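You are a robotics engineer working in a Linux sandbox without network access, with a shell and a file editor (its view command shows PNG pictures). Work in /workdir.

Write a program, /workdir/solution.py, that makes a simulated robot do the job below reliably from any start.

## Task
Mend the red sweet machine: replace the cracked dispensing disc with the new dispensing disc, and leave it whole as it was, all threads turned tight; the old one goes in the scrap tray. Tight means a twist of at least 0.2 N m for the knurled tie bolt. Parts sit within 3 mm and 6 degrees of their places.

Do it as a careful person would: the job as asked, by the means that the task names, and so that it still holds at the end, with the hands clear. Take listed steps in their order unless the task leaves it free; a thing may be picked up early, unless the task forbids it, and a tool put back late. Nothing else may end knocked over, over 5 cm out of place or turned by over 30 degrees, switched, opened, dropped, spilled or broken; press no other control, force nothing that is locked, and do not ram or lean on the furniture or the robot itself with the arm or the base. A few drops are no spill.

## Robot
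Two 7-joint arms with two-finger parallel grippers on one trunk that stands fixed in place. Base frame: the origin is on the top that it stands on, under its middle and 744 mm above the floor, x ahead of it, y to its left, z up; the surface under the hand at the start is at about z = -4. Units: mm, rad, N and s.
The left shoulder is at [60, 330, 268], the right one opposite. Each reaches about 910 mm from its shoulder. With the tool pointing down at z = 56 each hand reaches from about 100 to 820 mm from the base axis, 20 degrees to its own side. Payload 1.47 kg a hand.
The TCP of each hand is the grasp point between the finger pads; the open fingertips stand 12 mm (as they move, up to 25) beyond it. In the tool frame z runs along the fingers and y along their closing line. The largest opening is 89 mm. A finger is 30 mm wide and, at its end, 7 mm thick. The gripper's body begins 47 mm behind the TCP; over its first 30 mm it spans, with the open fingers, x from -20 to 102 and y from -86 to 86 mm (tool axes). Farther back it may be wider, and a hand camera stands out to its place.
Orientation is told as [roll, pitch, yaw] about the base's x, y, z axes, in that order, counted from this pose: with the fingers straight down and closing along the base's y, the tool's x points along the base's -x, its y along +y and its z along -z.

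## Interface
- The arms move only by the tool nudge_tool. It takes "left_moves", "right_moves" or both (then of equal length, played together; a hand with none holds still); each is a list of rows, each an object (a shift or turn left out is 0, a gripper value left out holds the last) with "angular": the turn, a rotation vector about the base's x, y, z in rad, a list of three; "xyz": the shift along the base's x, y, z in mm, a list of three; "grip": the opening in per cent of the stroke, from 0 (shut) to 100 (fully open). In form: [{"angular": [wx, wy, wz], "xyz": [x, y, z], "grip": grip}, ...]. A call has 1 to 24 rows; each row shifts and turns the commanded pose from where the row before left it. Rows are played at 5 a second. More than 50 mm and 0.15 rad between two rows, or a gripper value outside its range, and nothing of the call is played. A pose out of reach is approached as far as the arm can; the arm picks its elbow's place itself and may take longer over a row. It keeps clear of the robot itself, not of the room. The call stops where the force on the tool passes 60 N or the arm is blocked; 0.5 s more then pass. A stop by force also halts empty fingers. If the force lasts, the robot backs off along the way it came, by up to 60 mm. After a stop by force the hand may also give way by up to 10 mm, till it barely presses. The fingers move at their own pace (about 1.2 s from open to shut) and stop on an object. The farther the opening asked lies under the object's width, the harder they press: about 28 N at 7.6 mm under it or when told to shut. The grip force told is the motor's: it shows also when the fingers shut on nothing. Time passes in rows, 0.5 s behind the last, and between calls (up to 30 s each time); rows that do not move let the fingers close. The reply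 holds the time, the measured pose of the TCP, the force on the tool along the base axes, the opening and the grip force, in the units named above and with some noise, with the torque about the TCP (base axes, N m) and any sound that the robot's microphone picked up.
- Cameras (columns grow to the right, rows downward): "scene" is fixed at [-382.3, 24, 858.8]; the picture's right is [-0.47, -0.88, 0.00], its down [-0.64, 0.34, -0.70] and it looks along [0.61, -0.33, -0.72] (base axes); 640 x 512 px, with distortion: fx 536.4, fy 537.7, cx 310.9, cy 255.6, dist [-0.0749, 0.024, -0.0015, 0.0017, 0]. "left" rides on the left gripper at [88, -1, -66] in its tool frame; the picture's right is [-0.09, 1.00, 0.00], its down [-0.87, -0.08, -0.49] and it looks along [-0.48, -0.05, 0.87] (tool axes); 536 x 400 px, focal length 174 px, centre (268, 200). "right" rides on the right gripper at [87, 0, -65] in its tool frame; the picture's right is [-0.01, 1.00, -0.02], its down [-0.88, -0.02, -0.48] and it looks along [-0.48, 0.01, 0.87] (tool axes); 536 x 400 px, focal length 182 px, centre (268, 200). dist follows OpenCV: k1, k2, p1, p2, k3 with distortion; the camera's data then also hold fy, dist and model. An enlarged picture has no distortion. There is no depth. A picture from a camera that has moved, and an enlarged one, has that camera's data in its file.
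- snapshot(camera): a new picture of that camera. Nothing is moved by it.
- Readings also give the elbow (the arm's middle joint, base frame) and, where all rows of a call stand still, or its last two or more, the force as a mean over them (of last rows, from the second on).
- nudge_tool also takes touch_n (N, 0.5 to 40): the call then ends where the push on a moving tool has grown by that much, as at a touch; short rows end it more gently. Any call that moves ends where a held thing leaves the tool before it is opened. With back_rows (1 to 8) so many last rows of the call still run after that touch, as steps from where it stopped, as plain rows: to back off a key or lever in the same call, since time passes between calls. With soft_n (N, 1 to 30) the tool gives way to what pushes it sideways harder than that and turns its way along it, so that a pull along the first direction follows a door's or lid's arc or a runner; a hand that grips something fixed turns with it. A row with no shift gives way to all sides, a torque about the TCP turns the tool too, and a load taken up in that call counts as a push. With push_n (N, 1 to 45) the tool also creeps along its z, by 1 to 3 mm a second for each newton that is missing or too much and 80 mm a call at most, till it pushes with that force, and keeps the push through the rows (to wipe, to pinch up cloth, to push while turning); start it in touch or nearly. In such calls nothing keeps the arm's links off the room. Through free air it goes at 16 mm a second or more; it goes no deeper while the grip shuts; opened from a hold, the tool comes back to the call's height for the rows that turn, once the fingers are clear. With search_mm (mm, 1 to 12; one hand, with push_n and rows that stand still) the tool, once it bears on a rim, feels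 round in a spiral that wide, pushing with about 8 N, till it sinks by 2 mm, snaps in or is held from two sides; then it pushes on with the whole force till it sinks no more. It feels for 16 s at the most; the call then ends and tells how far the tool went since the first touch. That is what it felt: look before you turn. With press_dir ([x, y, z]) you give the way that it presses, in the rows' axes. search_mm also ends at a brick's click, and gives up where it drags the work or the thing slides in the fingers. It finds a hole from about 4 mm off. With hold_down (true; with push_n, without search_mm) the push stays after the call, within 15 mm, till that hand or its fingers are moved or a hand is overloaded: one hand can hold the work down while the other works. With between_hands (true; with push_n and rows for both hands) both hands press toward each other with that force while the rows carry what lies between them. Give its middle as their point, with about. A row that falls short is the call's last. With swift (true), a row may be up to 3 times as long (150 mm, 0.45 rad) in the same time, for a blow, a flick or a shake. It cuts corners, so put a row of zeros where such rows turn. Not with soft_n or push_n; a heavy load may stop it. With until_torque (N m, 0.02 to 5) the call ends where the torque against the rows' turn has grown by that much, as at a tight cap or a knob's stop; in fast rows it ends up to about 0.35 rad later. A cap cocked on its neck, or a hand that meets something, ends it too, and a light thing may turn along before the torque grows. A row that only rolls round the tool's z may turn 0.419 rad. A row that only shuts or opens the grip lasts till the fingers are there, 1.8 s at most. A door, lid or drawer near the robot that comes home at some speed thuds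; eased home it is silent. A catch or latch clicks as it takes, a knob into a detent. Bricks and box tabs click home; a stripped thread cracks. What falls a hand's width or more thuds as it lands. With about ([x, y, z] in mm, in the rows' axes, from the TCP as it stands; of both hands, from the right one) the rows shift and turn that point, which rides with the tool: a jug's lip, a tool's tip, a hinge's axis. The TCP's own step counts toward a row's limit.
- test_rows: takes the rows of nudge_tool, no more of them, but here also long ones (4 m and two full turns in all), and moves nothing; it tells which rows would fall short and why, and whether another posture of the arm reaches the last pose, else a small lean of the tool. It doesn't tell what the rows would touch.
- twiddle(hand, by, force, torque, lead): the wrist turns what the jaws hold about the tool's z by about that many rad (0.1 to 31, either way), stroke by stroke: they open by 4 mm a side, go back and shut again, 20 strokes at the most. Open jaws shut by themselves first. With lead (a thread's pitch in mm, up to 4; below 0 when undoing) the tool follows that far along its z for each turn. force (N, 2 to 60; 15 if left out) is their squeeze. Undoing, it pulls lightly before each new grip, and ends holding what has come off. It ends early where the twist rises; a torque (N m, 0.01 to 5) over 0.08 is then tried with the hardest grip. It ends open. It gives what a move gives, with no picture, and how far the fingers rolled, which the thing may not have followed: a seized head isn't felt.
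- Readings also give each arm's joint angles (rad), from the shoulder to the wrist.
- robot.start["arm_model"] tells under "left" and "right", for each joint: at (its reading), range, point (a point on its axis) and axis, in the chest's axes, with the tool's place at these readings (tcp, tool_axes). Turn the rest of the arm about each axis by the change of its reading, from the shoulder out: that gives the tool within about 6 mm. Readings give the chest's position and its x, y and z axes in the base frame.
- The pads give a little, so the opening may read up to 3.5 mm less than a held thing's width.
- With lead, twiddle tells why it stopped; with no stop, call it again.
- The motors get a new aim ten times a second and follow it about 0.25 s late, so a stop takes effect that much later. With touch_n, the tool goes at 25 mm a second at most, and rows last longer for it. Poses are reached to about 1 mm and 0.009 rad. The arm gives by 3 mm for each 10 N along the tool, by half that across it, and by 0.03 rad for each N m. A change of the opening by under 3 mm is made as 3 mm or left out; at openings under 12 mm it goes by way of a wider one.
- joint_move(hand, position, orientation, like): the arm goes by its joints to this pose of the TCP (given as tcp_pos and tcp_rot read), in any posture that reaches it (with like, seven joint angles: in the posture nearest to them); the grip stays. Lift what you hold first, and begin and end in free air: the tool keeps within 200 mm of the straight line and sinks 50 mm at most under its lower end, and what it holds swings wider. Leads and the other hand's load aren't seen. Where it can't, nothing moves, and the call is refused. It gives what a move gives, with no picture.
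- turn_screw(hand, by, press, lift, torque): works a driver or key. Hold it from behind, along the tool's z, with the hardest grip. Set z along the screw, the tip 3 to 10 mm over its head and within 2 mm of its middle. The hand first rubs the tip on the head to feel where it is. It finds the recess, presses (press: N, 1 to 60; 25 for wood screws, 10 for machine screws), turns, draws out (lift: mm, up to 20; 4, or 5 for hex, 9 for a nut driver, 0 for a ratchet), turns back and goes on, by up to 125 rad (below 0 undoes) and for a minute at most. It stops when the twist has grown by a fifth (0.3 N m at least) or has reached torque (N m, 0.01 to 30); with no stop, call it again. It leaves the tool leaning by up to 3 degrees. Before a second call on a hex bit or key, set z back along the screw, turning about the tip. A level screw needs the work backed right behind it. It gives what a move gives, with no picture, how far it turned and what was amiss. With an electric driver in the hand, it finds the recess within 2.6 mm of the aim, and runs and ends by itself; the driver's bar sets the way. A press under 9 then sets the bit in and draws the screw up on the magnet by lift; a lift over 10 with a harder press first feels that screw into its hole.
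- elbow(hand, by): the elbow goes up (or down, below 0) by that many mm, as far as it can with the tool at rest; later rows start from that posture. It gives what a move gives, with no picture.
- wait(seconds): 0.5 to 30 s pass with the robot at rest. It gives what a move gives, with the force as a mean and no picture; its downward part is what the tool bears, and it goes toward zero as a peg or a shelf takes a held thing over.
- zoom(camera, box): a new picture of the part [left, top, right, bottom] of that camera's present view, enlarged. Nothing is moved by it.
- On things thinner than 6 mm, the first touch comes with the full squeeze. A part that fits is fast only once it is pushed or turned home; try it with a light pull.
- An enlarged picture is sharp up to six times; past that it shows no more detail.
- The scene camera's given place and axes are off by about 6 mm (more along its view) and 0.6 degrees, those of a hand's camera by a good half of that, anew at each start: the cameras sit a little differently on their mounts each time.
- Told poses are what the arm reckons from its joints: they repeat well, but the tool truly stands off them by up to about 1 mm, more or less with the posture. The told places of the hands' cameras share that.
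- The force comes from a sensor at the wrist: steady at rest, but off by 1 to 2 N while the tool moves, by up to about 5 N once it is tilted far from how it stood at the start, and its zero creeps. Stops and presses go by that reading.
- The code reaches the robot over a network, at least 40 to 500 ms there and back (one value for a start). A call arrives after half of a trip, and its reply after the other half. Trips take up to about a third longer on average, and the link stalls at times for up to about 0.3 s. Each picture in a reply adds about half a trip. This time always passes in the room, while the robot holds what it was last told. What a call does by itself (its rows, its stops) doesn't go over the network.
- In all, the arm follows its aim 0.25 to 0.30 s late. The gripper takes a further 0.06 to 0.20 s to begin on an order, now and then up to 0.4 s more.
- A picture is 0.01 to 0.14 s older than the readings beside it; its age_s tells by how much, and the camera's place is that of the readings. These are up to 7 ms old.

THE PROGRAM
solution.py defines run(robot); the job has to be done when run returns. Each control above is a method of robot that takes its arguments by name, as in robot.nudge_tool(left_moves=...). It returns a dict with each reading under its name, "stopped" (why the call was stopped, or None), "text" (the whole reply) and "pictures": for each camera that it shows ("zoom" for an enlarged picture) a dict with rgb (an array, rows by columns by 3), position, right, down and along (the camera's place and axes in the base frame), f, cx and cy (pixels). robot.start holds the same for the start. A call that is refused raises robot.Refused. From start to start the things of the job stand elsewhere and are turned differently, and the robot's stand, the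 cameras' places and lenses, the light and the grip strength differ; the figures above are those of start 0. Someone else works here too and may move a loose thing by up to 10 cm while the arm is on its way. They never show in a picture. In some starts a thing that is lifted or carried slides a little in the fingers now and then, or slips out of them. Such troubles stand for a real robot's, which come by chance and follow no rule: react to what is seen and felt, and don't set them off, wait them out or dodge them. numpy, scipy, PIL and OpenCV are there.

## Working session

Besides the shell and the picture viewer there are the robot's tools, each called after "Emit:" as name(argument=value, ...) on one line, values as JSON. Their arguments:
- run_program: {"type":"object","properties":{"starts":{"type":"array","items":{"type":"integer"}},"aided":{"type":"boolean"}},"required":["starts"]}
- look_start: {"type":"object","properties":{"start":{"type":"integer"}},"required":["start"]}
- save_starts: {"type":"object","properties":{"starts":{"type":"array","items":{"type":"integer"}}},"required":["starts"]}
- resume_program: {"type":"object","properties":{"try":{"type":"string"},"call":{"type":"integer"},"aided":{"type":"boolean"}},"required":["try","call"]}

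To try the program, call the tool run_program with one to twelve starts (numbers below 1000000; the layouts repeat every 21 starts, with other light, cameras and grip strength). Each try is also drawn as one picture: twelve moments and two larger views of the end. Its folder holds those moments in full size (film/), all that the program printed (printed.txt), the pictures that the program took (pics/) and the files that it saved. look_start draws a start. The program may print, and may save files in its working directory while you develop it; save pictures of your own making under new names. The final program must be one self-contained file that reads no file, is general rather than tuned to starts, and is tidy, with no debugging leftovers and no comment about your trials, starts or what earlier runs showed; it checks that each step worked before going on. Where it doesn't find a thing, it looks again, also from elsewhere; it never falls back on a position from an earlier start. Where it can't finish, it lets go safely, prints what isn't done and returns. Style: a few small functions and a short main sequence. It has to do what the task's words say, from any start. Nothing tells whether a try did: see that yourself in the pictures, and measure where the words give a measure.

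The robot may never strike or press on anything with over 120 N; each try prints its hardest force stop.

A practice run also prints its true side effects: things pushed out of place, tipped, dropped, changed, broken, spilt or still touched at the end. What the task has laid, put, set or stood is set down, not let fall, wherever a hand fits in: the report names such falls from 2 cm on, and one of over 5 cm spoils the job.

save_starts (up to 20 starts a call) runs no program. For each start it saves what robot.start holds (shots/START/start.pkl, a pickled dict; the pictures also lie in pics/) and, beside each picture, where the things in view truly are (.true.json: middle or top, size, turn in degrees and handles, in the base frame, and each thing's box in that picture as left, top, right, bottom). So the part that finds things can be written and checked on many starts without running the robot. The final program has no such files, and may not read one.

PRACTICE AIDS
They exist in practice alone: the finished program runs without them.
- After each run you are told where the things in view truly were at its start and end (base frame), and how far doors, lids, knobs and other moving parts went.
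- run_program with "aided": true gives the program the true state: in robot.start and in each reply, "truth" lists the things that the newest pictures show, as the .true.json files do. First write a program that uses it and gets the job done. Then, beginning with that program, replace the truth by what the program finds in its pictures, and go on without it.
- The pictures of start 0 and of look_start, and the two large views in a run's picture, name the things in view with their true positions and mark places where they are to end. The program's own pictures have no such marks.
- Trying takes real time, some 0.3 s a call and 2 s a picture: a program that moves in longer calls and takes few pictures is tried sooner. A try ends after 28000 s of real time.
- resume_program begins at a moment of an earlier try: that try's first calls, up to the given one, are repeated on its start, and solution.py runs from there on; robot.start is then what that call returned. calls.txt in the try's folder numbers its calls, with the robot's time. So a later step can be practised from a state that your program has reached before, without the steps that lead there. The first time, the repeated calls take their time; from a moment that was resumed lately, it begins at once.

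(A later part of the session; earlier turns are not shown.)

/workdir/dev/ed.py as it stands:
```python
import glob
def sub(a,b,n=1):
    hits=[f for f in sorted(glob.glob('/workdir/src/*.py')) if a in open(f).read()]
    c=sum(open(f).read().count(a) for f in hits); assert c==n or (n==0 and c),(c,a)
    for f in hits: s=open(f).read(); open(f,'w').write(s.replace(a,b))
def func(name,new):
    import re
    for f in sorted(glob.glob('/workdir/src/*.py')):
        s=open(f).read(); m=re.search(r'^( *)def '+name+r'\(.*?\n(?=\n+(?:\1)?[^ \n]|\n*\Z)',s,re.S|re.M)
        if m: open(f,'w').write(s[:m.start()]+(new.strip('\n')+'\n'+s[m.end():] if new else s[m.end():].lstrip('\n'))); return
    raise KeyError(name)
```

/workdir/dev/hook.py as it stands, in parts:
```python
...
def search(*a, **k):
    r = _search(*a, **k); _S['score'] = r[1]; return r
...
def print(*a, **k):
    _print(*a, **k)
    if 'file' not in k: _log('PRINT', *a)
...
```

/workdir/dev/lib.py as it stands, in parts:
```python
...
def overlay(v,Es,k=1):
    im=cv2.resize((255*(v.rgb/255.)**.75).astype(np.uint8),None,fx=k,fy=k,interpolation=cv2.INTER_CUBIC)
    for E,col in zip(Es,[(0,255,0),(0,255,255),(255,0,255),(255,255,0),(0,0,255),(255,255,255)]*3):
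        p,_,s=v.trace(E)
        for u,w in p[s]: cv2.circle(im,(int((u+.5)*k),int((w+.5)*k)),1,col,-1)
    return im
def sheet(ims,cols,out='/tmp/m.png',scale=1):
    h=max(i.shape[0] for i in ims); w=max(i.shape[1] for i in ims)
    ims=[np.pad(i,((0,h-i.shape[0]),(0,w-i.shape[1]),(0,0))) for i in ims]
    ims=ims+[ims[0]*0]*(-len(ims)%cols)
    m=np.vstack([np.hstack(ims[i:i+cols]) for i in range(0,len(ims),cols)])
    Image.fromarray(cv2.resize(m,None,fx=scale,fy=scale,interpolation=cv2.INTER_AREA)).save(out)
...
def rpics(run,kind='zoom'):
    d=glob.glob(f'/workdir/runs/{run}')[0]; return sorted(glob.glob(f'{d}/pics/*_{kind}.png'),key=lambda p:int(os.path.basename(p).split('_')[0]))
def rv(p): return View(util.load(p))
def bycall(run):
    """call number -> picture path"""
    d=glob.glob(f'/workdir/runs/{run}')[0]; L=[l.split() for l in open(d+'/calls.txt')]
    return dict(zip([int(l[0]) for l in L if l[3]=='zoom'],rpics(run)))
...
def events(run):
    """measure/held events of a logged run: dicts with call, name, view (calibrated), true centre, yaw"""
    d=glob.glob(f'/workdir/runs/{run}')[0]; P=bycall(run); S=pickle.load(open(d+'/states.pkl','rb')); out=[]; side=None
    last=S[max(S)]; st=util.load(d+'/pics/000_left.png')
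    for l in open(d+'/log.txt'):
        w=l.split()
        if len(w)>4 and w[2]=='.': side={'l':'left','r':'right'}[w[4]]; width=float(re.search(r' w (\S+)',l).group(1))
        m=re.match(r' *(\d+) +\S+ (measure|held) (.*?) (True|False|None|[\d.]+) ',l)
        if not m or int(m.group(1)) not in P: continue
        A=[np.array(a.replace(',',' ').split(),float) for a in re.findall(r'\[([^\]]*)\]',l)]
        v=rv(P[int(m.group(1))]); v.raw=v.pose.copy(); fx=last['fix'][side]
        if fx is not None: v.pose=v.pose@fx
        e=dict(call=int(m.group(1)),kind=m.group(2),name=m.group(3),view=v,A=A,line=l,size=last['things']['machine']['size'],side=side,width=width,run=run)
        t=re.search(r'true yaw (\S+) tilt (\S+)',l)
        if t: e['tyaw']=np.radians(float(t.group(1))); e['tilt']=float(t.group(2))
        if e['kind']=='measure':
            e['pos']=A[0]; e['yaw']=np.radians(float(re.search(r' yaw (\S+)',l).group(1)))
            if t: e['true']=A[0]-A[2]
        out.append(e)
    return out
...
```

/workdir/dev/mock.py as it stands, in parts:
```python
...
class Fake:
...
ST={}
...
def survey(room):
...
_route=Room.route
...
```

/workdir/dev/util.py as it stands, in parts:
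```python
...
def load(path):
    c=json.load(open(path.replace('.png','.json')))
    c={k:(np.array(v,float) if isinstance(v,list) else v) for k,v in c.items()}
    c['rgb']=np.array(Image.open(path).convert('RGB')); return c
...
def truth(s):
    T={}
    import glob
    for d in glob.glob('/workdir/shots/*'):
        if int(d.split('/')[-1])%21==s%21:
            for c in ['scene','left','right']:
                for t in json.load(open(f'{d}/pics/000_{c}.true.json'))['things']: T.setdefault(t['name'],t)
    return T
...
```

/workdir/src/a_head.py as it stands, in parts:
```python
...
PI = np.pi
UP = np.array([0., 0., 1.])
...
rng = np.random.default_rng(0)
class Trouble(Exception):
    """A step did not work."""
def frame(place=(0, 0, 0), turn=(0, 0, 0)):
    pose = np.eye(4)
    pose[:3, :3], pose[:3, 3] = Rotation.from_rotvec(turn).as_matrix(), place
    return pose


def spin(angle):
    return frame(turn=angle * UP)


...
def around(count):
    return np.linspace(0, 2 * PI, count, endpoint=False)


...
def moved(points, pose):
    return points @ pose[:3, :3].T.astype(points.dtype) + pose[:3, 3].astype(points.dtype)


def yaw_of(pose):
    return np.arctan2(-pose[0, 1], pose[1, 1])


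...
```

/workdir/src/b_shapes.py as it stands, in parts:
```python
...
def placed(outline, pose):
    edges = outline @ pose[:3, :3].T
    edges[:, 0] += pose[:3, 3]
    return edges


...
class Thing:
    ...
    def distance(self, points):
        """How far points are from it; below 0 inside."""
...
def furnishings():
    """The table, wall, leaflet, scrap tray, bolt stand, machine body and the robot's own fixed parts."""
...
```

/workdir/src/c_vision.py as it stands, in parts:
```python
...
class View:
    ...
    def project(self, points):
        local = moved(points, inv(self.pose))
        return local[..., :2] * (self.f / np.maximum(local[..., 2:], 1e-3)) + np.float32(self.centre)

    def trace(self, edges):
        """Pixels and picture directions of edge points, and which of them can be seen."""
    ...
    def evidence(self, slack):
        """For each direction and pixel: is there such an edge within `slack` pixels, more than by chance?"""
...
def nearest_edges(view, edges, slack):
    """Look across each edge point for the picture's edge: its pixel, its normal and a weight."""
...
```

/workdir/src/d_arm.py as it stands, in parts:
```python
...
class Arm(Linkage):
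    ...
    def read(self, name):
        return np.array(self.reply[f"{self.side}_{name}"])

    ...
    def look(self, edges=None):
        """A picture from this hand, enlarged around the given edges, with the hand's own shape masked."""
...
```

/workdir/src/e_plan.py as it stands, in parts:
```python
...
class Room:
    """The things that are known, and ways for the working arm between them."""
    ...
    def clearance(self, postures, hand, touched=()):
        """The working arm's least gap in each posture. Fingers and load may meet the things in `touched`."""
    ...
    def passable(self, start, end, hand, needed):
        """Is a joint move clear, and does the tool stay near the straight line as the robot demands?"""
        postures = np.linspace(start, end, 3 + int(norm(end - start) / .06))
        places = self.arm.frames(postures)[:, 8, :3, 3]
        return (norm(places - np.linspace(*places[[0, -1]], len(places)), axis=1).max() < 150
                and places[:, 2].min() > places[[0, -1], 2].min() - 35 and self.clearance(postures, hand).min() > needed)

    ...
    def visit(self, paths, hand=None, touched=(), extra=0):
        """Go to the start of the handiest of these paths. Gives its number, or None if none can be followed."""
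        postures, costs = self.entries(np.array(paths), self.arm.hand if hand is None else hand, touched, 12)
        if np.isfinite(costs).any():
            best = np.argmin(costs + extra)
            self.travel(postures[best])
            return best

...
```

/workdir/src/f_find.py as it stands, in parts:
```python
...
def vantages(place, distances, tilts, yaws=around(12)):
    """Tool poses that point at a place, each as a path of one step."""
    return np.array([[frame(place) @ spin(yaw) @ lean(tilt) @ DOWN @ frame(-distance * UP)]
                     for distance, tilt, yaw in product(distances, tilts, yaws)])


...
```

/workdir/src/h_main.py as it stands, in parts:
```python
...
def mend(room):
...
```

View /tmp/m.png

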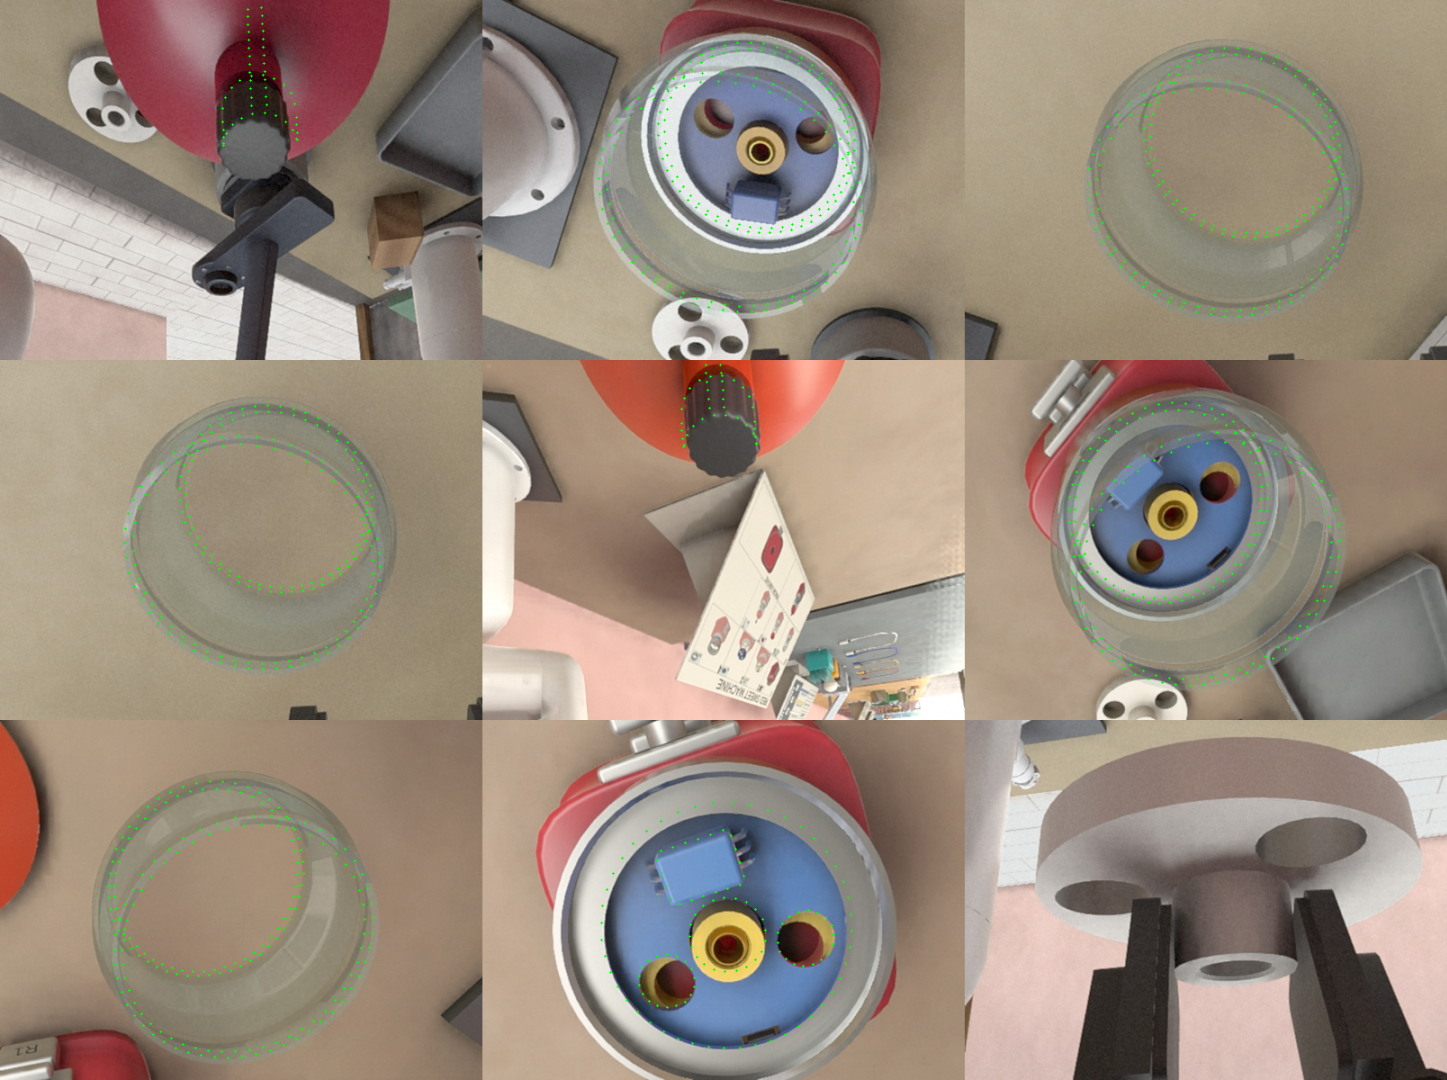

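```bash
cd /workdir; sq(){ sed "s/size [0-9.]*//; s/cpu.*//; s/stopped in row/ST/; s/(.*hand): the force on the tool changed by as much.*//; s/  */ /g; s/{'touch_n'/{t/"; }; declare -f sq > dev/sq.sh; awk '$1>=149 && $1<=200' runs/015_start5/log.txt | grep -v '1r \[' | sq | cut -c1-170; echo;  awk '$1>=288 && $1<=328' runs/015_start5/log.txt | grep touch | sq | cut -c1-170; grep -v '   \. ' runs/015_start0/log.txt | grep -n "PRINT\|=====" | tail -4
```

```text
149 322.7 . nudge l 3r [ 8.5 -3.6 -94.9] -0.01 > [-43.8 141.6 60.2] F [-0.1 1.3 -0.2] T [-0.16 -0.03 -0.1 ] w 35.6 
150 324.8 . nudge l 6r [ -0.1 -1. -22.5] 0.00 {t: 4} > [-44.2 140. 38.2] F [-0.2 1.2 -0.1] T [-0.15 -0.03 -0.09] w 35.6 
152 329.2 . nudge l 9r [ 0. 0. 116.9] 0.00 > [-44.2 140.5 155. ] F [-0.2 0.8 -1.1] T [-0.1 -0.03 -0.08] w 23.6 
153 332.1 . joint l [ 1.91 -0.73 0.21 2.92 0.22 1.29 0.23] > [-39.3 206.2 124.1] F [ 0.2 0.5 -1.2] T [-0.06 0.02 0.01] w 23.6 
154 334.3 . joint l [ 0.91 -0.89 -0.11 2.7 0.21 1.74 0.85] > [102.1 197.3 238.8] F [ 0.3 1. -1.2] T [-0.12 0.05 0.08] w 23.6 
155 335.9 . joint l [ 0.83 -0.55 -0.13 2.53 0.21 1.63 0.51] > [170.6 161.6 233. ] F [ 0.1 1.2 -0.9] T [-0.14 0.01 0.09] w 23.6 
156 335.9 held new disc None [ 2.7 -0.02 -1.93] [-0.01 -1.63 0. ] err [-2.26 -0.37 -1.61] true yaw 48.0 tilt 0 z [190.0, 217.0]
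157 337.9 . nudge l 3r [ 1.7 -0.2 -77.9] -0.01 > [172.6 161.6 154.5] F [ 0.2 1.1 -0.8] T [-0.14 0.02 0.08] w 23.6 
159 340.8 . nudge l 13r [ 0. 0. -38.8] 0.00 {t: 3.5} > [172.4 161.5 145.8] F [-0.5 1.3 0.3] T [-0.11 0.02 0.08] w 23.6 ST 5 
162 344.5 . nudge l 12r [ 0. 0. -33.3] 0.00 {t: 3.5} > [171.5 162.2 145.5] F [-0.2 1. 0. ] T [-0.12 0.02 0.08] w 23.6 ST 4 
165 348.1 . nudge l 12r [ 0. 0. -34.1] 0.00 {t: 3.5} > [172.5 159.4 145.8] F [-0.1 1.3 0. ] T [-0.1 0.08 0.07] w 23.6 ST 3 
168 351.7 . nudge l 12r [ 0. 0. -33.4] 0.00 {t: 3.5} > [173.4 162.5 145.6] F [-0.1 1.1 0.1] T [-0.11 0.06 0.08] w 23.6 ST 4 
171 355.6 . nudge l 12r [ 0. 0. -33.2] 0.00 {t: 3.5} > [170.2 161. 142.3] F [-1.1 1.8 -0.9] T [-0.14 0.13 0.11] w 23.6 ST 5 
174 359.0 . nudge l 10r [ 0. 0. -29.7] 0.00 {t: 3.5} > [174.4 161.2 145.4] F [0. 1.1 0. ] T [-0.1 0.08 0.06] w 23.6 ST 2 
177 362.6 . nudge l 12r [ 0. 0. -33.2] 0.00 {t: 3.5} > [170.9 163.3 145.5] F [-0.4 1.2 0.4] T [-0.1 0.03 0.06] w 23.6 ST 4 
180 366.2 . nudge l 12r [ 0. 0. -33.8] 0.00 {t: 3.5} > [171.4 159.1 145.6] F [-0.1 1.6 0.2] T [-0.15 0.04 0.1 ] w 23.6 ST 3 
183 369.9 . nudge l 12r [ 0. 0. -33.3] 0.00 {t: 3.5} > [174.7 162.3 145.5] F [0.2 1.4 0.5] T [-0.11 0.12 0.08] w 23.6 ST 4 
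189 377.2 . nudge l 10r [ 0. 0. -29.9] 0.00 {t: 3.5} > [174.3 158.5 145.2] F [0. 1.2 0. ] T [-0.12 0.03 0.08] w 23.6 ST 2 
192 380.8 . nudge l 12r [ 0. 0. -33.2] 0.00 {t: 3.5} > [173.3 165. 145.4] F [-0.3 0.9 0.3] T [-0.05 0.03 0.05] w 23.6 ST 3 
195 384.8 . nudge l 12r [ 0. 0. -33.] 0.00 {t: 3.5} > [169.5 160.7 138. ] F [ 0.5 1.2 -1.2] T [-0.09 0.03 0.07] w 23.6 ST 6 
198 388.6 . nudge l 9r [ 0. 0. -26.] 0.00 {t: 3.5} > [175.1 160.2 137.4] F [-1.8 -0.7 -1. ] T [-0.2 0.09 0.11] w 23.6 ST 4 
199 389.6 PRINT Trying again: the new disc does not go into its seat.
200 391.3 . nudge l 4r [ 0. 0. 45.] 0.00 > [175.8 159.6 185.5] F [ 0.4 1.1 -1.1] T [-0.12 0.05 0.08] w 23.6 

291 541.8 . nudge l 13r [ 0. 0. -38.9] 0.00 {t: 3.5} > [165.1 159.9 143.8] F [-0.7 1.3 -1.3] T [-0.07 0.11 0.03] w 23.6 ST 6 
294 545.3 . nudge l 11r [ 0. 0. -31.9] 0.00 {t: 3.5} > [165.2 161.1 144.1] F [ 0.6 0.6 -1.2] T [-0.08 0.08 0.03] w 23.6 ST 3 
297 548.8 . nudge l 11r [ 0. 0. -32.1] 0.00 {t: 3.5} > [165.5 159.8 144.5] F [-0.3 1.6 -0.8] T [-0.09 0.08 0.04] w 23.6 ST 3 
300 552.4 . nudge l 11r [ 0. 0. -32.7] 0.00 {t: 3.5} > [166.1 161.4 145.2] F [-0.2 0.5 -0.2] T [-0.12 0.11 0.04] w 23.6 ST 3 
303 557.9 . nudge l 12r [ 0. 0. -33.1] 0.00 {t: 3.5} > [164.1 160.1 117.2] F [0.9 0.9 0.2] T [-0.09 0.13 0.03] w 23.6 ST 12 
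311 571.3 . nudge l 6r [ 0. -0.5 -22.1] 0.00 {t: 4} > [ 73.5 606.7 38.7] F [0.6 1.3 0.2] T [-0.15 0.09 -0.02] w 29.2 
319 585.7 . nudge l 9r [ 0. 0. -24.4] 0.00 {t: 3.5} > [137. 149.8 144.5] F [0.4 1. 0.6] T [-0.12 0.08 0.03] w 15.6 ST 5 
322 589.3 . nudge l 7r [ 0. 0. -20.7] 0.00 {t: 3.5} > [136.1 150.5 144.4] F [0.5 1.2 0.3] T [-0.15 0.08 0.04] w 15.6 ST 3 
325 593.9 . nudge l 7r [ 0. 0. -20.6] 0.00 {t: 3.5} > [136.9 148.7 130.1] F [0.8 0.7 0.2] T [-0.1 0.1 0.04] w 15.6 ST 7 
96:1052 1435.5 PRINT Trying again: the lid does not go into its seat.
99:1110 1506.3 PRINT Trying again: the lid does not go into its seat.
102:1168 1576.7 PRINT Trying again: the lid does not go into its seat.
103:1173 1584.3 PRINT The job is not finished: the lid slipped out of the fingers.
```

```bash
cd /workdir; cat > /tmp/a.py <<'EOF'
exec(open('/workdir/dev/lib.py').read())
ims=[]
P=bycall('015_start5')
for c in (134,316,336,306): ims.append(overlay(rv(P[c]),[]))
E=events('015_start0')
for n in 'globe','lid':
    e=[e for e in E if e['kind']=='held' and e['name']==n][0]; ims.append(overlay(e['view'],[]))
sheet(ims,3,scale=.9)
EOF
python3 /tmp/a.py
```

```text
(no output)
```

View /tmp/m.png

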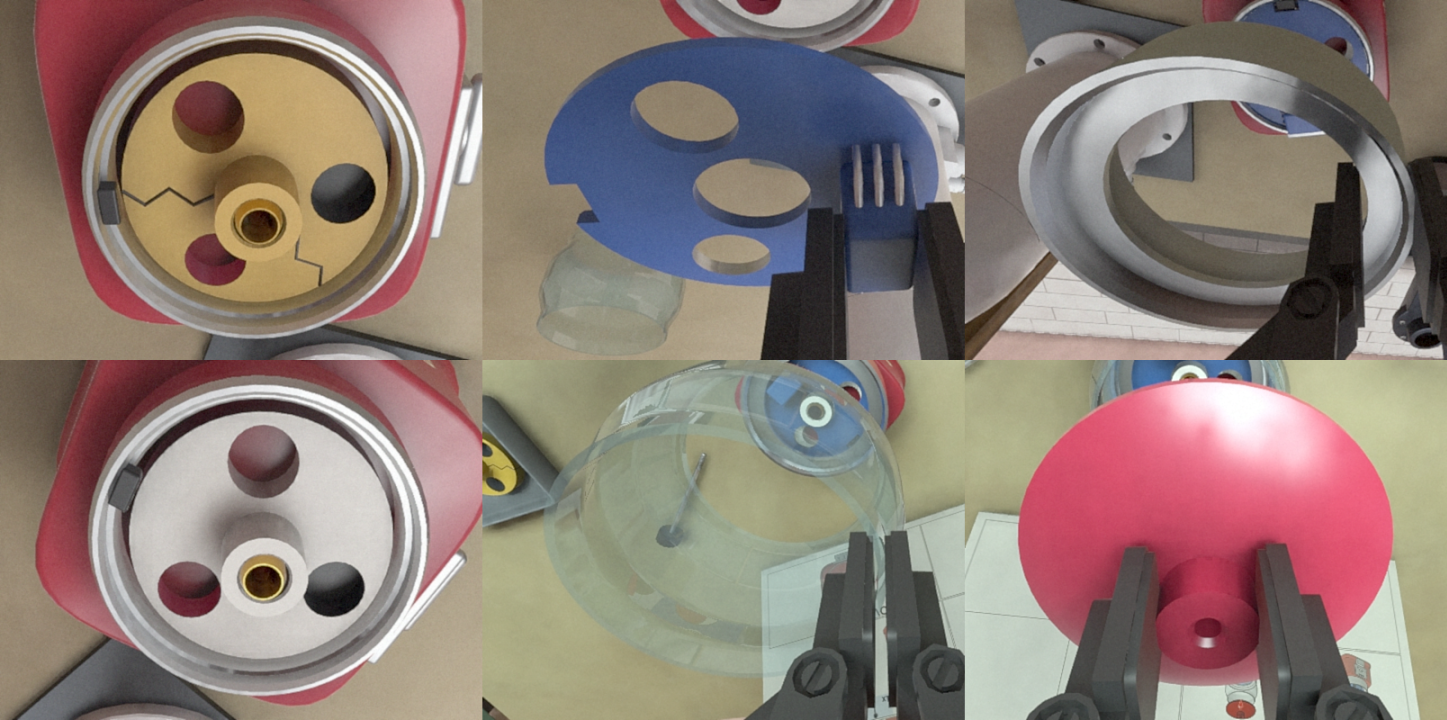

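```bash
cd /workdir; cat > dev/dbg_route.py <<'EOF'
import sys; args=sys.argv[1:]; __name__='x'
exec(open('/workdir/dev/mock.py').read())
def route(self,goal):
    try: return _route(self,goal)
    except Trouble:
        ends=np.array([self.arm.posture,goal]); hand=self.arm.hand
        N=np.linspace(*ends,120)+rng.normal(0,.3,(120,7)); c=self.clearance(N,hand); print((c>15).sum()); N=N[c>15]
        print(''.join('.x'[int(self.passable(ends[0],n,hand,15))] for n in N)); print(''.join('.x'[int(self.passable(n,ends[1],hand,15))] for n in N))
        L=np.ones((3,3)); L[0,1]=L[1,0]=np.inf; print(dijkstra(L,indices=1,return_predecessors=True)); 
        cnt=[0]; p=Room.passable
        def pp(*a): r=p(*a); cnt.append(int(r)); return r
        Room.passable=pp
        try: print(_route(self,goal))
        finally: print(len(cnt),sum(cnt))
        sys.exit()
Room.route=route
s=int(args[0]); ST.update(s=s,jumps=0,path=0,log=''); room=Room(Fake(util.survey(s)[2][0]))
try: mend(room)
finally: print(ST['log'])
EOF
time python3 dev/dbg_route.py 51 2>&1 | tail -20
```

```text
 cal knob5.8 L:tie-50 L:lid0 L:glo0 L:col0 L:bru0 L:cra0 L:new0 L:bru0 L:col0 L:glo0 L:lid0 L:tie-50 knob-5.8
real	0m22.933s
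user	0m22.698s
sys	0m0.117s
```

```bash
cd /workdir; mv /tmp/W51.pkl /tmp/W51.bak; time OMP_NUM_THREADS=1 python3 dev/dbg_route.py 51 2>&1 | tail -20
```

```text
    take_off(room, part)
    ~~~~~~~~^^^^^^^^^^^^
  File "/workdir/src/g_work.py", line 183, in take_off
    move(room, part, lambda: parking(room, part))
    ~~~~^^^^^^^^^^^^^^^^^^^^^^^^^^^^^^^^^^^^^^^^^
  File "/workdir/src/g_work.py", line 178, in move
    recover(room, part)
    ~~~~~~~^^^^^^^^^^^^
  File "/workdir/src/g_work.py", line 137, in recover
    room.travel(above)
    ~~~~~~~~~~~^^^^^^^
  File "/workdir/src/e_plan.py", line 98, in travel
    for posture in self.route(goal):
                   ~~~~~~~~~~^^^^^^
  File "/workdir/dev/dbg_route.py", line 13, in route
    try: print(_route(self,goal))
               ~~~~~~^^^^^^^^^^^
  File "/workdir/src/e_plan.py", line 88, in route
    raise Trouble("no clear way was found for the arm")
x.Trouble: no clear way was found for the arm
real	1m7.773s
user	1m6.575s
sys	0m0.719s
```

```bash
cd /workdir; rm /tmp/W51.pkl; sed -i 's/finally: print(len(cnt),sum(cnt))/finally: print(len(cnt),sum(cnt)); sys.exit()/' dev/dbg_route.py; OMP_NUM_THREADS=1 python3 dev/dbg_route.py 51 2>&1 | head -12
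```

```text
47
xxxxxxxxxxxxxxxxxxxxxxx.xxxxxxxxxx.............
..................................xxxxxxxxxxxxx
(array([2., 0., 1.]), array([    2, -9999,     1], dtype=int32))
1420 187
 cal knob5.8 L:tie-50 L:lid0 L:glo0 L:col0
```

```bash
cd /workdir; cat > /tmp/a.py <<'EOF'
import sys; __name__='x'
exec(open('/workdir/dev/mock.py').read())
ims=[]
for s in (52,51,59,61,55,58):
    ST.update(s=s,jumps=0,path=0,log=''); room=Room(Fake(util.survey(s)[2][0])); survey(room)
    X,Y=np.meshgrid(np.arange(-660,660,4.),np.arange(440,-440,-4.)); grid=np.c_[X.ravel(),Y.ravel(),0*X.ravel()]
    spots, busy = moved(grid, room.table.pose), np.ones(len(grid))
    for view in room.views:
        pixels, _, seen = view.trace(np.stack([spots, 0 * spots + UP, 0 * spots + UP], 1))
        clutter = cv2.blur(view.strength + (view.rgb.min(2) > 235) * np.float32(.05), (41, 41))
        busy = np.where(seen, np.minimum(busy, clutter[tuple(pixels.astype(int).T[::-1])]), busy)
    im=np.repeat(np.uint8(255-2000*np.minimum(busy,.1))[:,None],3,1)
    im[room.distance(spots+12*UP,(room.table,))<0]=(255,0,0)
    for a,c in ((room.arm,(0,0,255)),(room.idle,(0,160,0))): im[norm(spots[:,:2]-a.shoulder[:2,3],axis=1)<66]=c
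    im[norm(spots[:,:2]-room.new.pose[:2,3],axis=1)<41]=(255,200,0); im[norm(spots[:,:2],axis=1)<54]=0
    im=im.reshape(*X.shape,3).copy(); cv2.putText(im,str(s),(5,40),0,.6,(0,0,0)); ims.append(np.pad(im,((3,3),(3,3),(0,0))))
    print(s,room.machine.pose[:2,3],room.new.pose[:2,3],room.tray.pose[:2,3])
sheet(ims,3,scale=1.2)
EOF
python3 /tmp/a.py
```

```text
52 [306.54 -67.85] [310.3  143.22] [122.06 105.55]
51 [469.64  56.55] [526.99 390.54] [391.13 521.29]
59 [ 109.22 -111.84] [322.44 -43.57] [300.1  211.55]
61 [  28.97 -172.48] [ -90.72 -408.03] [ 128.5  -606.17]
55 [ 183.36 -154.17] [ -33.1  -228.86] [ 228.39 -379.39]
58 [ 155.36 -119.41] [ 133.96 -439.61] [ 235.59 -590.39]
```

View /tmp/m.png

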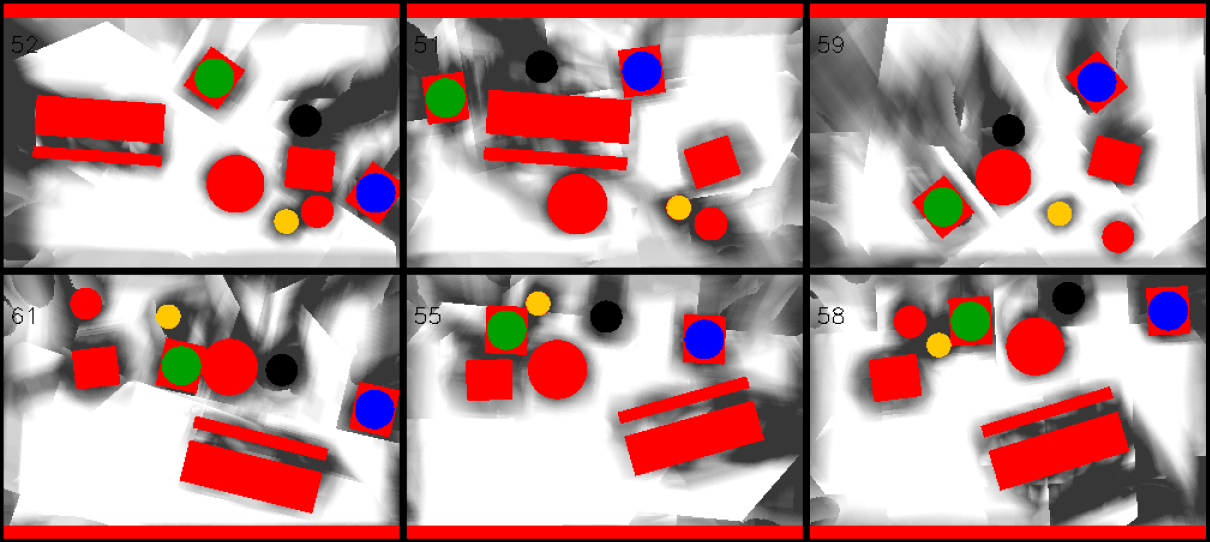

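```bash
cd /workdir; python3 - <<'EOF'
import sys; sys.path.insert(0,'dev')
from ed import *
func('refine','''
def refine(model, spread, slacks, shown=None):
    """Fit small corrections x, of about the given spread, so that model(x) = [(view, edges)] meets the pictures.

    `shown` is a like list that tells where to look for the edges at first.
    """
    x = np.zeros(len(spread))
    for slack in slacks:
        hits = [nearest_edges(view, edges, slack) for view, edges in shown or model(x * spread)]

        def misses(x):
            return np.concatenate([x] + [weight * ((view.project(edges[:, 0]) - pixels) * across).sum(1)
                                         for (view, edges), (pixels, across, weight) in zip(model(x * spread), hits)])
        x, shown = least_squares(misses, x, loss="cauchy", f_scale=5 if shown else max(.5, slack / 5), max_nfev=20).x, None
    return x * spread


def locate(view, thing, reach, twist=0):
    """The pose near its own at which one picture shows a thing, and the agreement there."""
    place = thing.pose[:3, 3]
    edges, guess, reach = thing.edges(frame(-place) @ thing.pose), np.r_[place, 0, 1], np.r_[reach, twist, 0]
    best, score = search([view], edges, guess - reach, guess + reach, 2, .8)
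    x = best[:4] + refine(lambda x: [(view, placed(edges, frame(best[:3] + x[:3]) @ spin(best[3] + x[3])))],
                          reach[:4] / 5, (4, 3, 2))
    return frame(x[:3]) @ spin(x[3]) @ frame(-place) @ thing.pose, score
''')
func('calibrate','''
def adjust(views, thing, size_spread):
    """Fit a thing's pose and size, together with how the camera really sits, to views from several sides."""
    found = [locate(view, thing, (25, 25, 25), .3 * bool(thing.repeat)) for view in views]
    shown = [(view, thing.edges(pose)) for view, (pose, score) in zip(views, found) if score > thing.least]
    if len(shown) < 4:
        raise Trouble(f"the {thing.name} was not seen from enough sides")

    def model(x):
        edges = placed(thing.outline * (thing.size + x[4]), frame(x[:3]) @ thing.pose @ spin(x[3]))
        return [(view, placed(edges, view.pose @ inv(view.pose @ frame(x[5:8], x[8:])))) for view, _ in shown]

    spread = np.array([9, 9, 9, .1 * bool(thing.repeat), size_spread] + [3] * 3 + [.006] * 3)
    x = refine(model, spread, (3, 4, 3, 2), shown)
    thing.pose, thing.size = frame(x[:3]) @ thing.pose @ spin(x[3]), thing.size + x[4]
    return frame(x[5:8], x[8:])


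def calibrate(room, thing, size_spread=0):
    """Measure a thing from near and far and from all round, and so correct the working arm's camera."""
    arm, views = room.arm, []
    top, first = thing.pose[:3, 3] + thing.outline[:, 0, 2].max() * thing.size * UP, yaw_of(arm.tool)
    for turn, distance, tilt in ((0, 230, .2), (1, 45, .1), (2, 120, .7), (3.1, 140, -.15), (4.1, 45, .2), (5.2, 110, -.1)):
        if room.visit(vantages(top, [distance], (tilt, tilt + .15), first + turn + np.linspace(-.5, .5, 5))) is None:
            room.visit(vantages(top, (distance, distance + 30), (tilt, .3)))
        views.append(arm.look(thing.edges(), 15))
    arm.camera_fix = adjust(views, thing, size_spread)
''')
EOF
cat > /tmp/a.py <<'EOF'
exec(open('/workdir/dev/lib.py').read())
for s,p in ((0,(184,-159,-4)),(1,(434,-168,-5)),(2,(418,-202,-3)),(3,(185,163,-4)),(5,(162,162,-5)),(10,(305,-67,-9))):
    M=furnishings()[5]; M.pose=frame(np.add(p,(3,-3,-6))); M.size=float(re.search(r'size (\S+)',open(f'runs/015_start{s}/log.txt').read()).group(1))
    V=[rv(f) for f in rpics(f'015_start{s}')[:5]]
    t=time.time(); fx=adjust(V,M,.05); print(s,M.pose[:3,3]-p,round(M.size,3),'top',round(M.pose[2,3]+238.3*M.size,1),fx[:3,3],np.degrees(Rotation.from_matrix(fx[:3,:3]).as_rotvec()),round(time.time()-t,1), util.truth(s).get('knurled tie bolt',{}).get('foot_top_z'),json.load(open(f'shots/{s}/pics/000_scene.true.json'))['things'][0].get('size'))
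EOF
python3 /tmp/a.py
```

```text
0 [-0.38 -0.91 -0.83] 0.949 top 221.3 [0.51 3.22 3.68] [-0.72 -0.23  1.11] 1.5 [90.0, 221.0] [126.0, 142.0, 108.0]
1 [-0.11 -0.16  0.52] 1.033 top 241.8 [-0.76  4.69  2.78] [ 0.2   0.06 -0.65] 1.4 [98.0, 242.0] [139.0, 156.0, 118.0]
2 [-0.22  0.26  0.53] 1.03 top 242.9 [-3.65  2.25 -4.07] [-0.08 -0.22 -0.02] 1.4 [99.0, 242.0] [137.0, 155.0, 117.0]
3 [-0.04 -0.06 -0.12] 1.002 top 234.7 [-1.25  0.61  3.32] [-0.05  0.31 -0.14] 1.4 [95.0, 235.0] [134.0, 151.0, 114.0]
5 [-0.37  0.1   2.17] 0.939 top 221.0 [-6.55  0.23  1.57] [-0.05  0.69 -0.41] 1.4 [89.0, 220.0] [126.0, 142.0, 108.0]
10 [-0.05  0.56 -0.55] 1.004 top 229.7 [ 2.36 -1.28  5.44] [ 0.35 -0.64  1.18] 1.4 [90.0, 229.0] [133.0, 150.0, 114.0]
```

```bash
cd /workdir; cat > /tmp/a.py <<'EOF'
exec(open('/workdir/dev/lib.py').read())
D=[]
for s,p,sz in ((0,(184,-159,-4),.946),(5,(162,162,-5),.946),(10,(305,-67,-9),1.)):
    M=furnishings()[5]; M.pose=frame(p); M.size=sz
    fx=adjust([rv(f) for f in rpics(f'015_start{s}')[:5]],M,0)
    for e in events(f'015_start{s}'):
        if e['name']=='globe' and e['kind']=='measure' and e.get('tilt')==0:
            z=e['A'][-1][0]; e['view'].pose=e['view'].raw@fx; D.append((s,e['call'],e['view'],np.r_[e['true'][:2],z],sz)); print(s,e['call'],D[-1][3],e['A'][-1])
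pickle.dump([(a,b,v.rgb,v.f,v.centre,v.pose,p,z) for a,b,v,p,z in D],open('/tmp/glob.pkl','wb'))
R=np.arange(42,66,.25); Z=np.arange(95,-10,-.5); ims=[]
for s,c,v,p,sz in D:
    if p[2]>20 or c in(358,365,351): continue
    ev=v.evidence(.9); a=around(72); out=np.stack([np.cos(a),np.sin(a),0*a],1)
    pts=(R[None,:,None,None]*out+Z[:,None,None,None]*UP)*sz+p
    E=np.stack([pts,0*pts+np.cross(UP,out),0*pts+UP],-2).astype(np.float32)
    px,w,seen=v.trace(E); b=np.rint(np.arctan2(w[...,1],w[...,0])*16/PI).astype(int)%16; px=np.rint(px).astype(int)
    S=(ev[b,px[...,1],px[...,0]]*seen).mean(-1)
    m=(S==cv2.dilate(S,np.ones((7,7))))&(S>.2); print(s,c,[(R[j],Z[i],round(float(S[i,j]),2)) for i,j in zip(*np.nonzero(m))].__repr__().replace('np.float64',''))
    ims.append(np.hstack([cv2.resize(np.dstack([np.uint8(np.clip(S*450,0,255))]*3),(185,400)),np.uint8(np.clip((v.rgb-v.rgb.mean((0,1)))*3+128,0,255))]))
sheet(ims[:4],2)
EOF
python3 /tmp/a.py
```

```text
0 98 [ 184. -160.   98.] [ 98. 177.]
0 109 [ 503. -426.   -4.] [-4. 75.]
0 403 [ 503. -426.   -4.] [-4. 75.]
0 462 [ 502. -418.   -4.] [-4. 75.]
0 521 [ 508. -425.   -4.] [-4. 75.]
0 534 [ 190. -160.   98.] [ 98. 177.]
0 536 [ 190. -160.   98.] [ 98. 177.]
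0 594 [ 506. -424.   -4.] [-4. 75.]
0 653 [ 502. -421.   -4.] [-4. 75.]
0 660 [ 428. -444.   -4.] [-4. 75.]
0 665 [ 428. -444.   -4.] [-4. 75.]
0 667 [ 428. -444.   -4.] [-4. 75.]
0 712 [ 190. -158.   98.] [ 98. 177.]
5 92 [161. 164.  97.] [ 97. 176.]
5 102 [226. 556.  -5.] [-5. 74.]
5 344 [226. 556.  -5.] [-5. 74.]
5 351 [226. 558.  -5.] [-5. 74.]
5 358 [228. 560.  -5.] [-5. 74.]
5 365 [228. 561.  -5.] [-5. 74.]
10 91 [306. -66.  99.] [ 99. 182.]
10 101 [ 317. -248.   -9.] [-9. 74.]
0 109 [((51.75), (86.5), 0.34), ((51.0), (83.0), 0.3), ((54.0), (83.0), 0.3), ((52.5), (80.5), 0.28), ((49.5), (77.5), 0.3), ((51.5), (74.5), 0.34), ((48.75), (74.0), 0.2), ((51.0), (71.0), 0.3), ((53.75), (71.0), 0.25), ((61.0), (69.0), 0.2), ((53.0), (68.0), 0.27), ((50.25), (67.0), 0.22), ((55.0), (65.0), 0.2), ((59.75), (61.5), 0.32), ((59.25), (58.5), 0.37), ((61.75), (54.0), 0.35), ((58.5), (53.5), 0.34), ((61.0), (49.5), 0.29), ((62.75), (46.5), 0.22), ((58.25), (32.0), 0.25), ((60.5), (26.5), 0.23), ((51.0), (12.0), 0.29), ((49.75), (4.0), 0.36), ((53.5), (3.0), 0.28), ((52.5), (-3.5), 0.26), ((55.0), (-7.5), 0.25)]
0 403 [((52.0), (86.0), 0.35), ((51.5), (82.5), 0.3), ((54.5), (82.5), 0.3), ((51.25), (75.0), 0.34), ((54.0), (71.0), 0.29), ((51.25), (70.5), 0.28), ((53.5), (67.0), 0.26), ((60.0), (61.5), 0.31), ((59.75), (58.0), 0.36), ((62.0), (54.0), 0.37), ((59.0), (53.0), 0.31), ((61.25), (49.5), 0.29), ((55.25), (36.0), 0.23), ((58.75), (30.5), 0.32), ((61.25), (24.0), 0.32), ((51.25), (12.0), 0.31), ((54.75), (5.0), 0.28), ((50.0), (3.0), 0.36), ((53.5), (2.0), 0.23), ((52.75), (-4.0), 0.27), ((55.5), (-9.0), 0.28)]
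0 462 [((52.0), (85.5), 0.3), ((51.5), (82.5), 0.24), ((54.75), (82.0), 0.25), ((52.75), (80.0), 0.29), ((54.0), (78.0), 0.21), ((51.25), (75.0), 0.33), ((53.75), (71.0), 0.26), ((51.5), (70.0), 0.25), ((55.25), (68.5), 0.24), ((53.5), (67.5), 0.28), ((60.0), (61.0), 0.3), ((59.5), (57.5), 0.37), ((61.75), (54.0), 0.34), ((58.75), (53.0), 0.29), ((60.75), (49.0), 0.25), ((55.0), (37.0), 0.26), ((58.75), (30.0), 0.28), ((61.25), (24.5), 0.27), ((51.5), (12.0), 0.29), ((55.25), (3.5), 0.28), ((50.25), (1.5), 0.32), ((54.25), (-1.0), 0.27), ((53.75), (-6.5), 0.25)]
0 521 [((52.25), (84.5), 0.34), ((53.25), (80.0), 0.29), ((49.75), (76.0), 0.26), ((52.0), (73.0), 0.33), ((51.25), (69.5), 0.22), ((54.75), (69.0), 0.21), ((53.0), (67.0), 0.23), ((58.25), (64.0), 0.21), ((60.25), (61.0), 0.25), ((59.75), (57.0), 0.3), ((62.25), (53.5), 0.31), ((59.25), (52.0), 0.28), ((60.75), (49.5), 0.23), ((55.75), (35.0), 0.23), ((58.25), (30.5), 0.23), ((61.0), (25.5), 0.28), ((51.5), (10.5), 0.26), ((54.0), (6.0), 0.29), ((50.0), (1.5), 0.28), ((52.25), (-3.0), 0.26), ((55.25), (-9.0), 0.25)]
0 594 [((52.25), (84.5), 0.33), ((54.5), (81.5), 0.34), ((51.5), (81.0), 0.33), ((53.75), (78.0), 0.21), ((51.75), (73.0), 0.34), ((51.25), (69.5), 0.28), ((54.5), (69.5), 0.32), ((53.75), (66.0), 0.28), ((60.25), (60.0), 0.32), ((60.0), (56.5), 0.36), ((62.25), (52.5), 0.37), ((59.25), (51.0), 0.3), ((62.0), (47.5), 0.27), ((56.0), (33.5), 0.23), ((59.0), (29.0), 0.34), ((61.25), (24.0), 0.3), ((51.75), (10.0), 0.3), ((54.5), (4.0), 0.29), ((50.25), (1.0), 0.35), ((53.25), (-6.0), 0.27), ((55.0), (-9.5), 0.26)]
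0 653 [((51.75), (86.5), 0.34), ((51.0), (83.5), 0.39), ((54.25), (82.5), 0.39), ((53.5), (79.5), 0.21), ((50.0), (77.5), 0.3), ((51.25), (75.0), 0.38), ((51.0), (71.5), 0.33), ((53.75), (71.5), 0.33), ((53.25), (68.0), 0.24), ((56.5), (67.0), 0.23), ((59.75), (61.5), 0.34), ((59.25), (58.5), 0.36), ((61.5), (54.5), 0.41), ((58.5), (54.0), 0.32), ((61.25), (50.0), 0.29), ((54.75), (37.0), 0.24), ((58.5), (31.5), 0.35), ((61.25), (25.0), 0.33), ((51.25), (12.0), 0.27), ((53.25), (8.0), 0.26), ((54.75), (4.0), 0.27), ((50.0), (3.0), 0.35), ((54.25), (1.0), 0.24), ((53.25), (-4.0), 0.28), ((54.25), (-5.5), 0.27), ((55.5), (-9.5), 0.25)]
0 660 [((49.5), (-1.5), 0.22), ((53.0), (-5.5), 0.2)]
0 665 [((52.0), (87.5), 0.31), ((54.0), (83.0), 0.36), ((51.25), (81.5), 0.4), ((51.5), (77.5), 0.41), ((59.5), (71.5), 0.23), ((54.25), (71.0), 0.35), ((54.25), (69.0), 0.35), ((59.5), (65.5), 0.25), ((59.75), (59.5), 0.35), ((61.5), (54.0), 0.42), ((49.75), (51.5), 0.23), ((59.0), (51.0), 0.25), ((50.0), (49.5), 0.23), ((52.75), (43.5), 0.26), ((54.75), (38.0), 0.25), ((58.5), (28.5), 0.31), ((48.0), (24.5), 0.21), ((61.5), (21.0), 0.36), ((51.0), (15.0), 0.31), ((46.75), (13.5), 0.2), ((53.75), (8.0), 0.35), ((50.25), (3.5), 0.3), ((56.0), (-3.5), 0.23), ((52.75), (-4.5), 0.31), ((56.5), (-5.5), 0.23), ((55.5), (-9.5), 0.24)]
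0 667 [((52.25), (85.0), 0.31), ((51.75), (81.5), 0.25), ((54.75), (81.5), 0.27), ((53.25), (78.5), 0.24), ((52.0), (72.5), 0.32), ((51.75), (69.0), 0.24), ((54.75), (68.5), 0.25), ((53.5), (66.5), 0.25), ((60.5), (60.0), 0.29), ((60.0), (56.0), 0.36), ((59.25), (52.0), 0.3), ((62.5), (52.0), 0.35), ((61.5), (47.5), 0.26), ((55.75), (34.0), 0.22), ((58.75), (29.0), 0.29), ((61.25), (24.0), 0.27), ((51.75), (10.5), 0.3), ((51.0), (6.0), 0.21), ((54.0), (5.5), 0.29), ((50.25), (0.5), 0.33), ((52.75), (-5.0), 0.24), ((55.75), (-9.5), 0.23)]
5 102 [((51.0), (90.5), 0.27), ((53.0), (87.0), 0.36), ((50.25), (86.5), 0.4), ((49.25), (81.0), 0.3), ((50.5), (79.0), 0.34), ((50.0), (75.5), 0.32), ((53.0), (75.0), 0.3), ((53.0), (71.5), 0.25), ((56.25), (70.0), 0.2), ((59.0), (65.5), 0.32), ((58.5), (62.0), 0.34), ((57.5), (59.0), 0.23), ((60.5), (59.0), 0.37), ((57.5), (36.5), 0.21), ((57.25), (34.5), 0.22), ((59.75), (28.0), 0.21), ((51.0), (21.0), 0.22), ((49.25), (8.5), 0.29), ((52.25), (2.5), 0.24), ((54.75), (-3.5), 0.22)]
5 344 [((51.0), (89.5), 0.27), ((52.5), (87.0), 0.25), ((50.25), (86.5), 0.25), ((52.75), (82.5), 0.23), ((50.25), (78.5), 0.34), ((50.0), (75.5), 0.3), ((53.25), (74.0), 0.23), ((59.0), (65.5), 0.3), ((58.5), (62.5), 0.33), ((61.0), (58.5), 0.29), ((60.25), (54.5), 0.22), ((60.0), (31.0), 0.21), ((52.75), (0.5), 0.25), ((55.5), (-5.5), 0.21)]
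10 101 [((50.75), (90.0), 0.29), ((53.0), (87.0), 0.43), ((50.0), (86.5), 0.36), ((54.75), (84.0), 0.29), ((52.25), (83.5), 0.26), ((54.25), (80.5), 0.2), ((50.75), (78.0), 0.27), ((50.0), (75.0), 0.31), ((53.0), (74.5), 0.28), ((52.75), (70.5), 0.23), ((51.25), (67.0), 0.22), ((59.5), (64.0), 0.28), ((59.25), (60.5), 0.27), ((60.75), (57.0), 0.31), ((58.0), (56.5), 0.33), ((60.75), (53.5), 0.28), ((54.75), (39.0), 0.26), ((58.0), (34.0), 0.3), ((60.5), (29.0), 0.36), ((50.5), (15.5), 0.32), ((54.0), (8.0), 0.3), ((50.0), (4.0), 0.34), ((55.75), (4.0), 0.26), ((52.0), (-0.5), 0.25), ((54.5), (-5.0), 0.25)]
```

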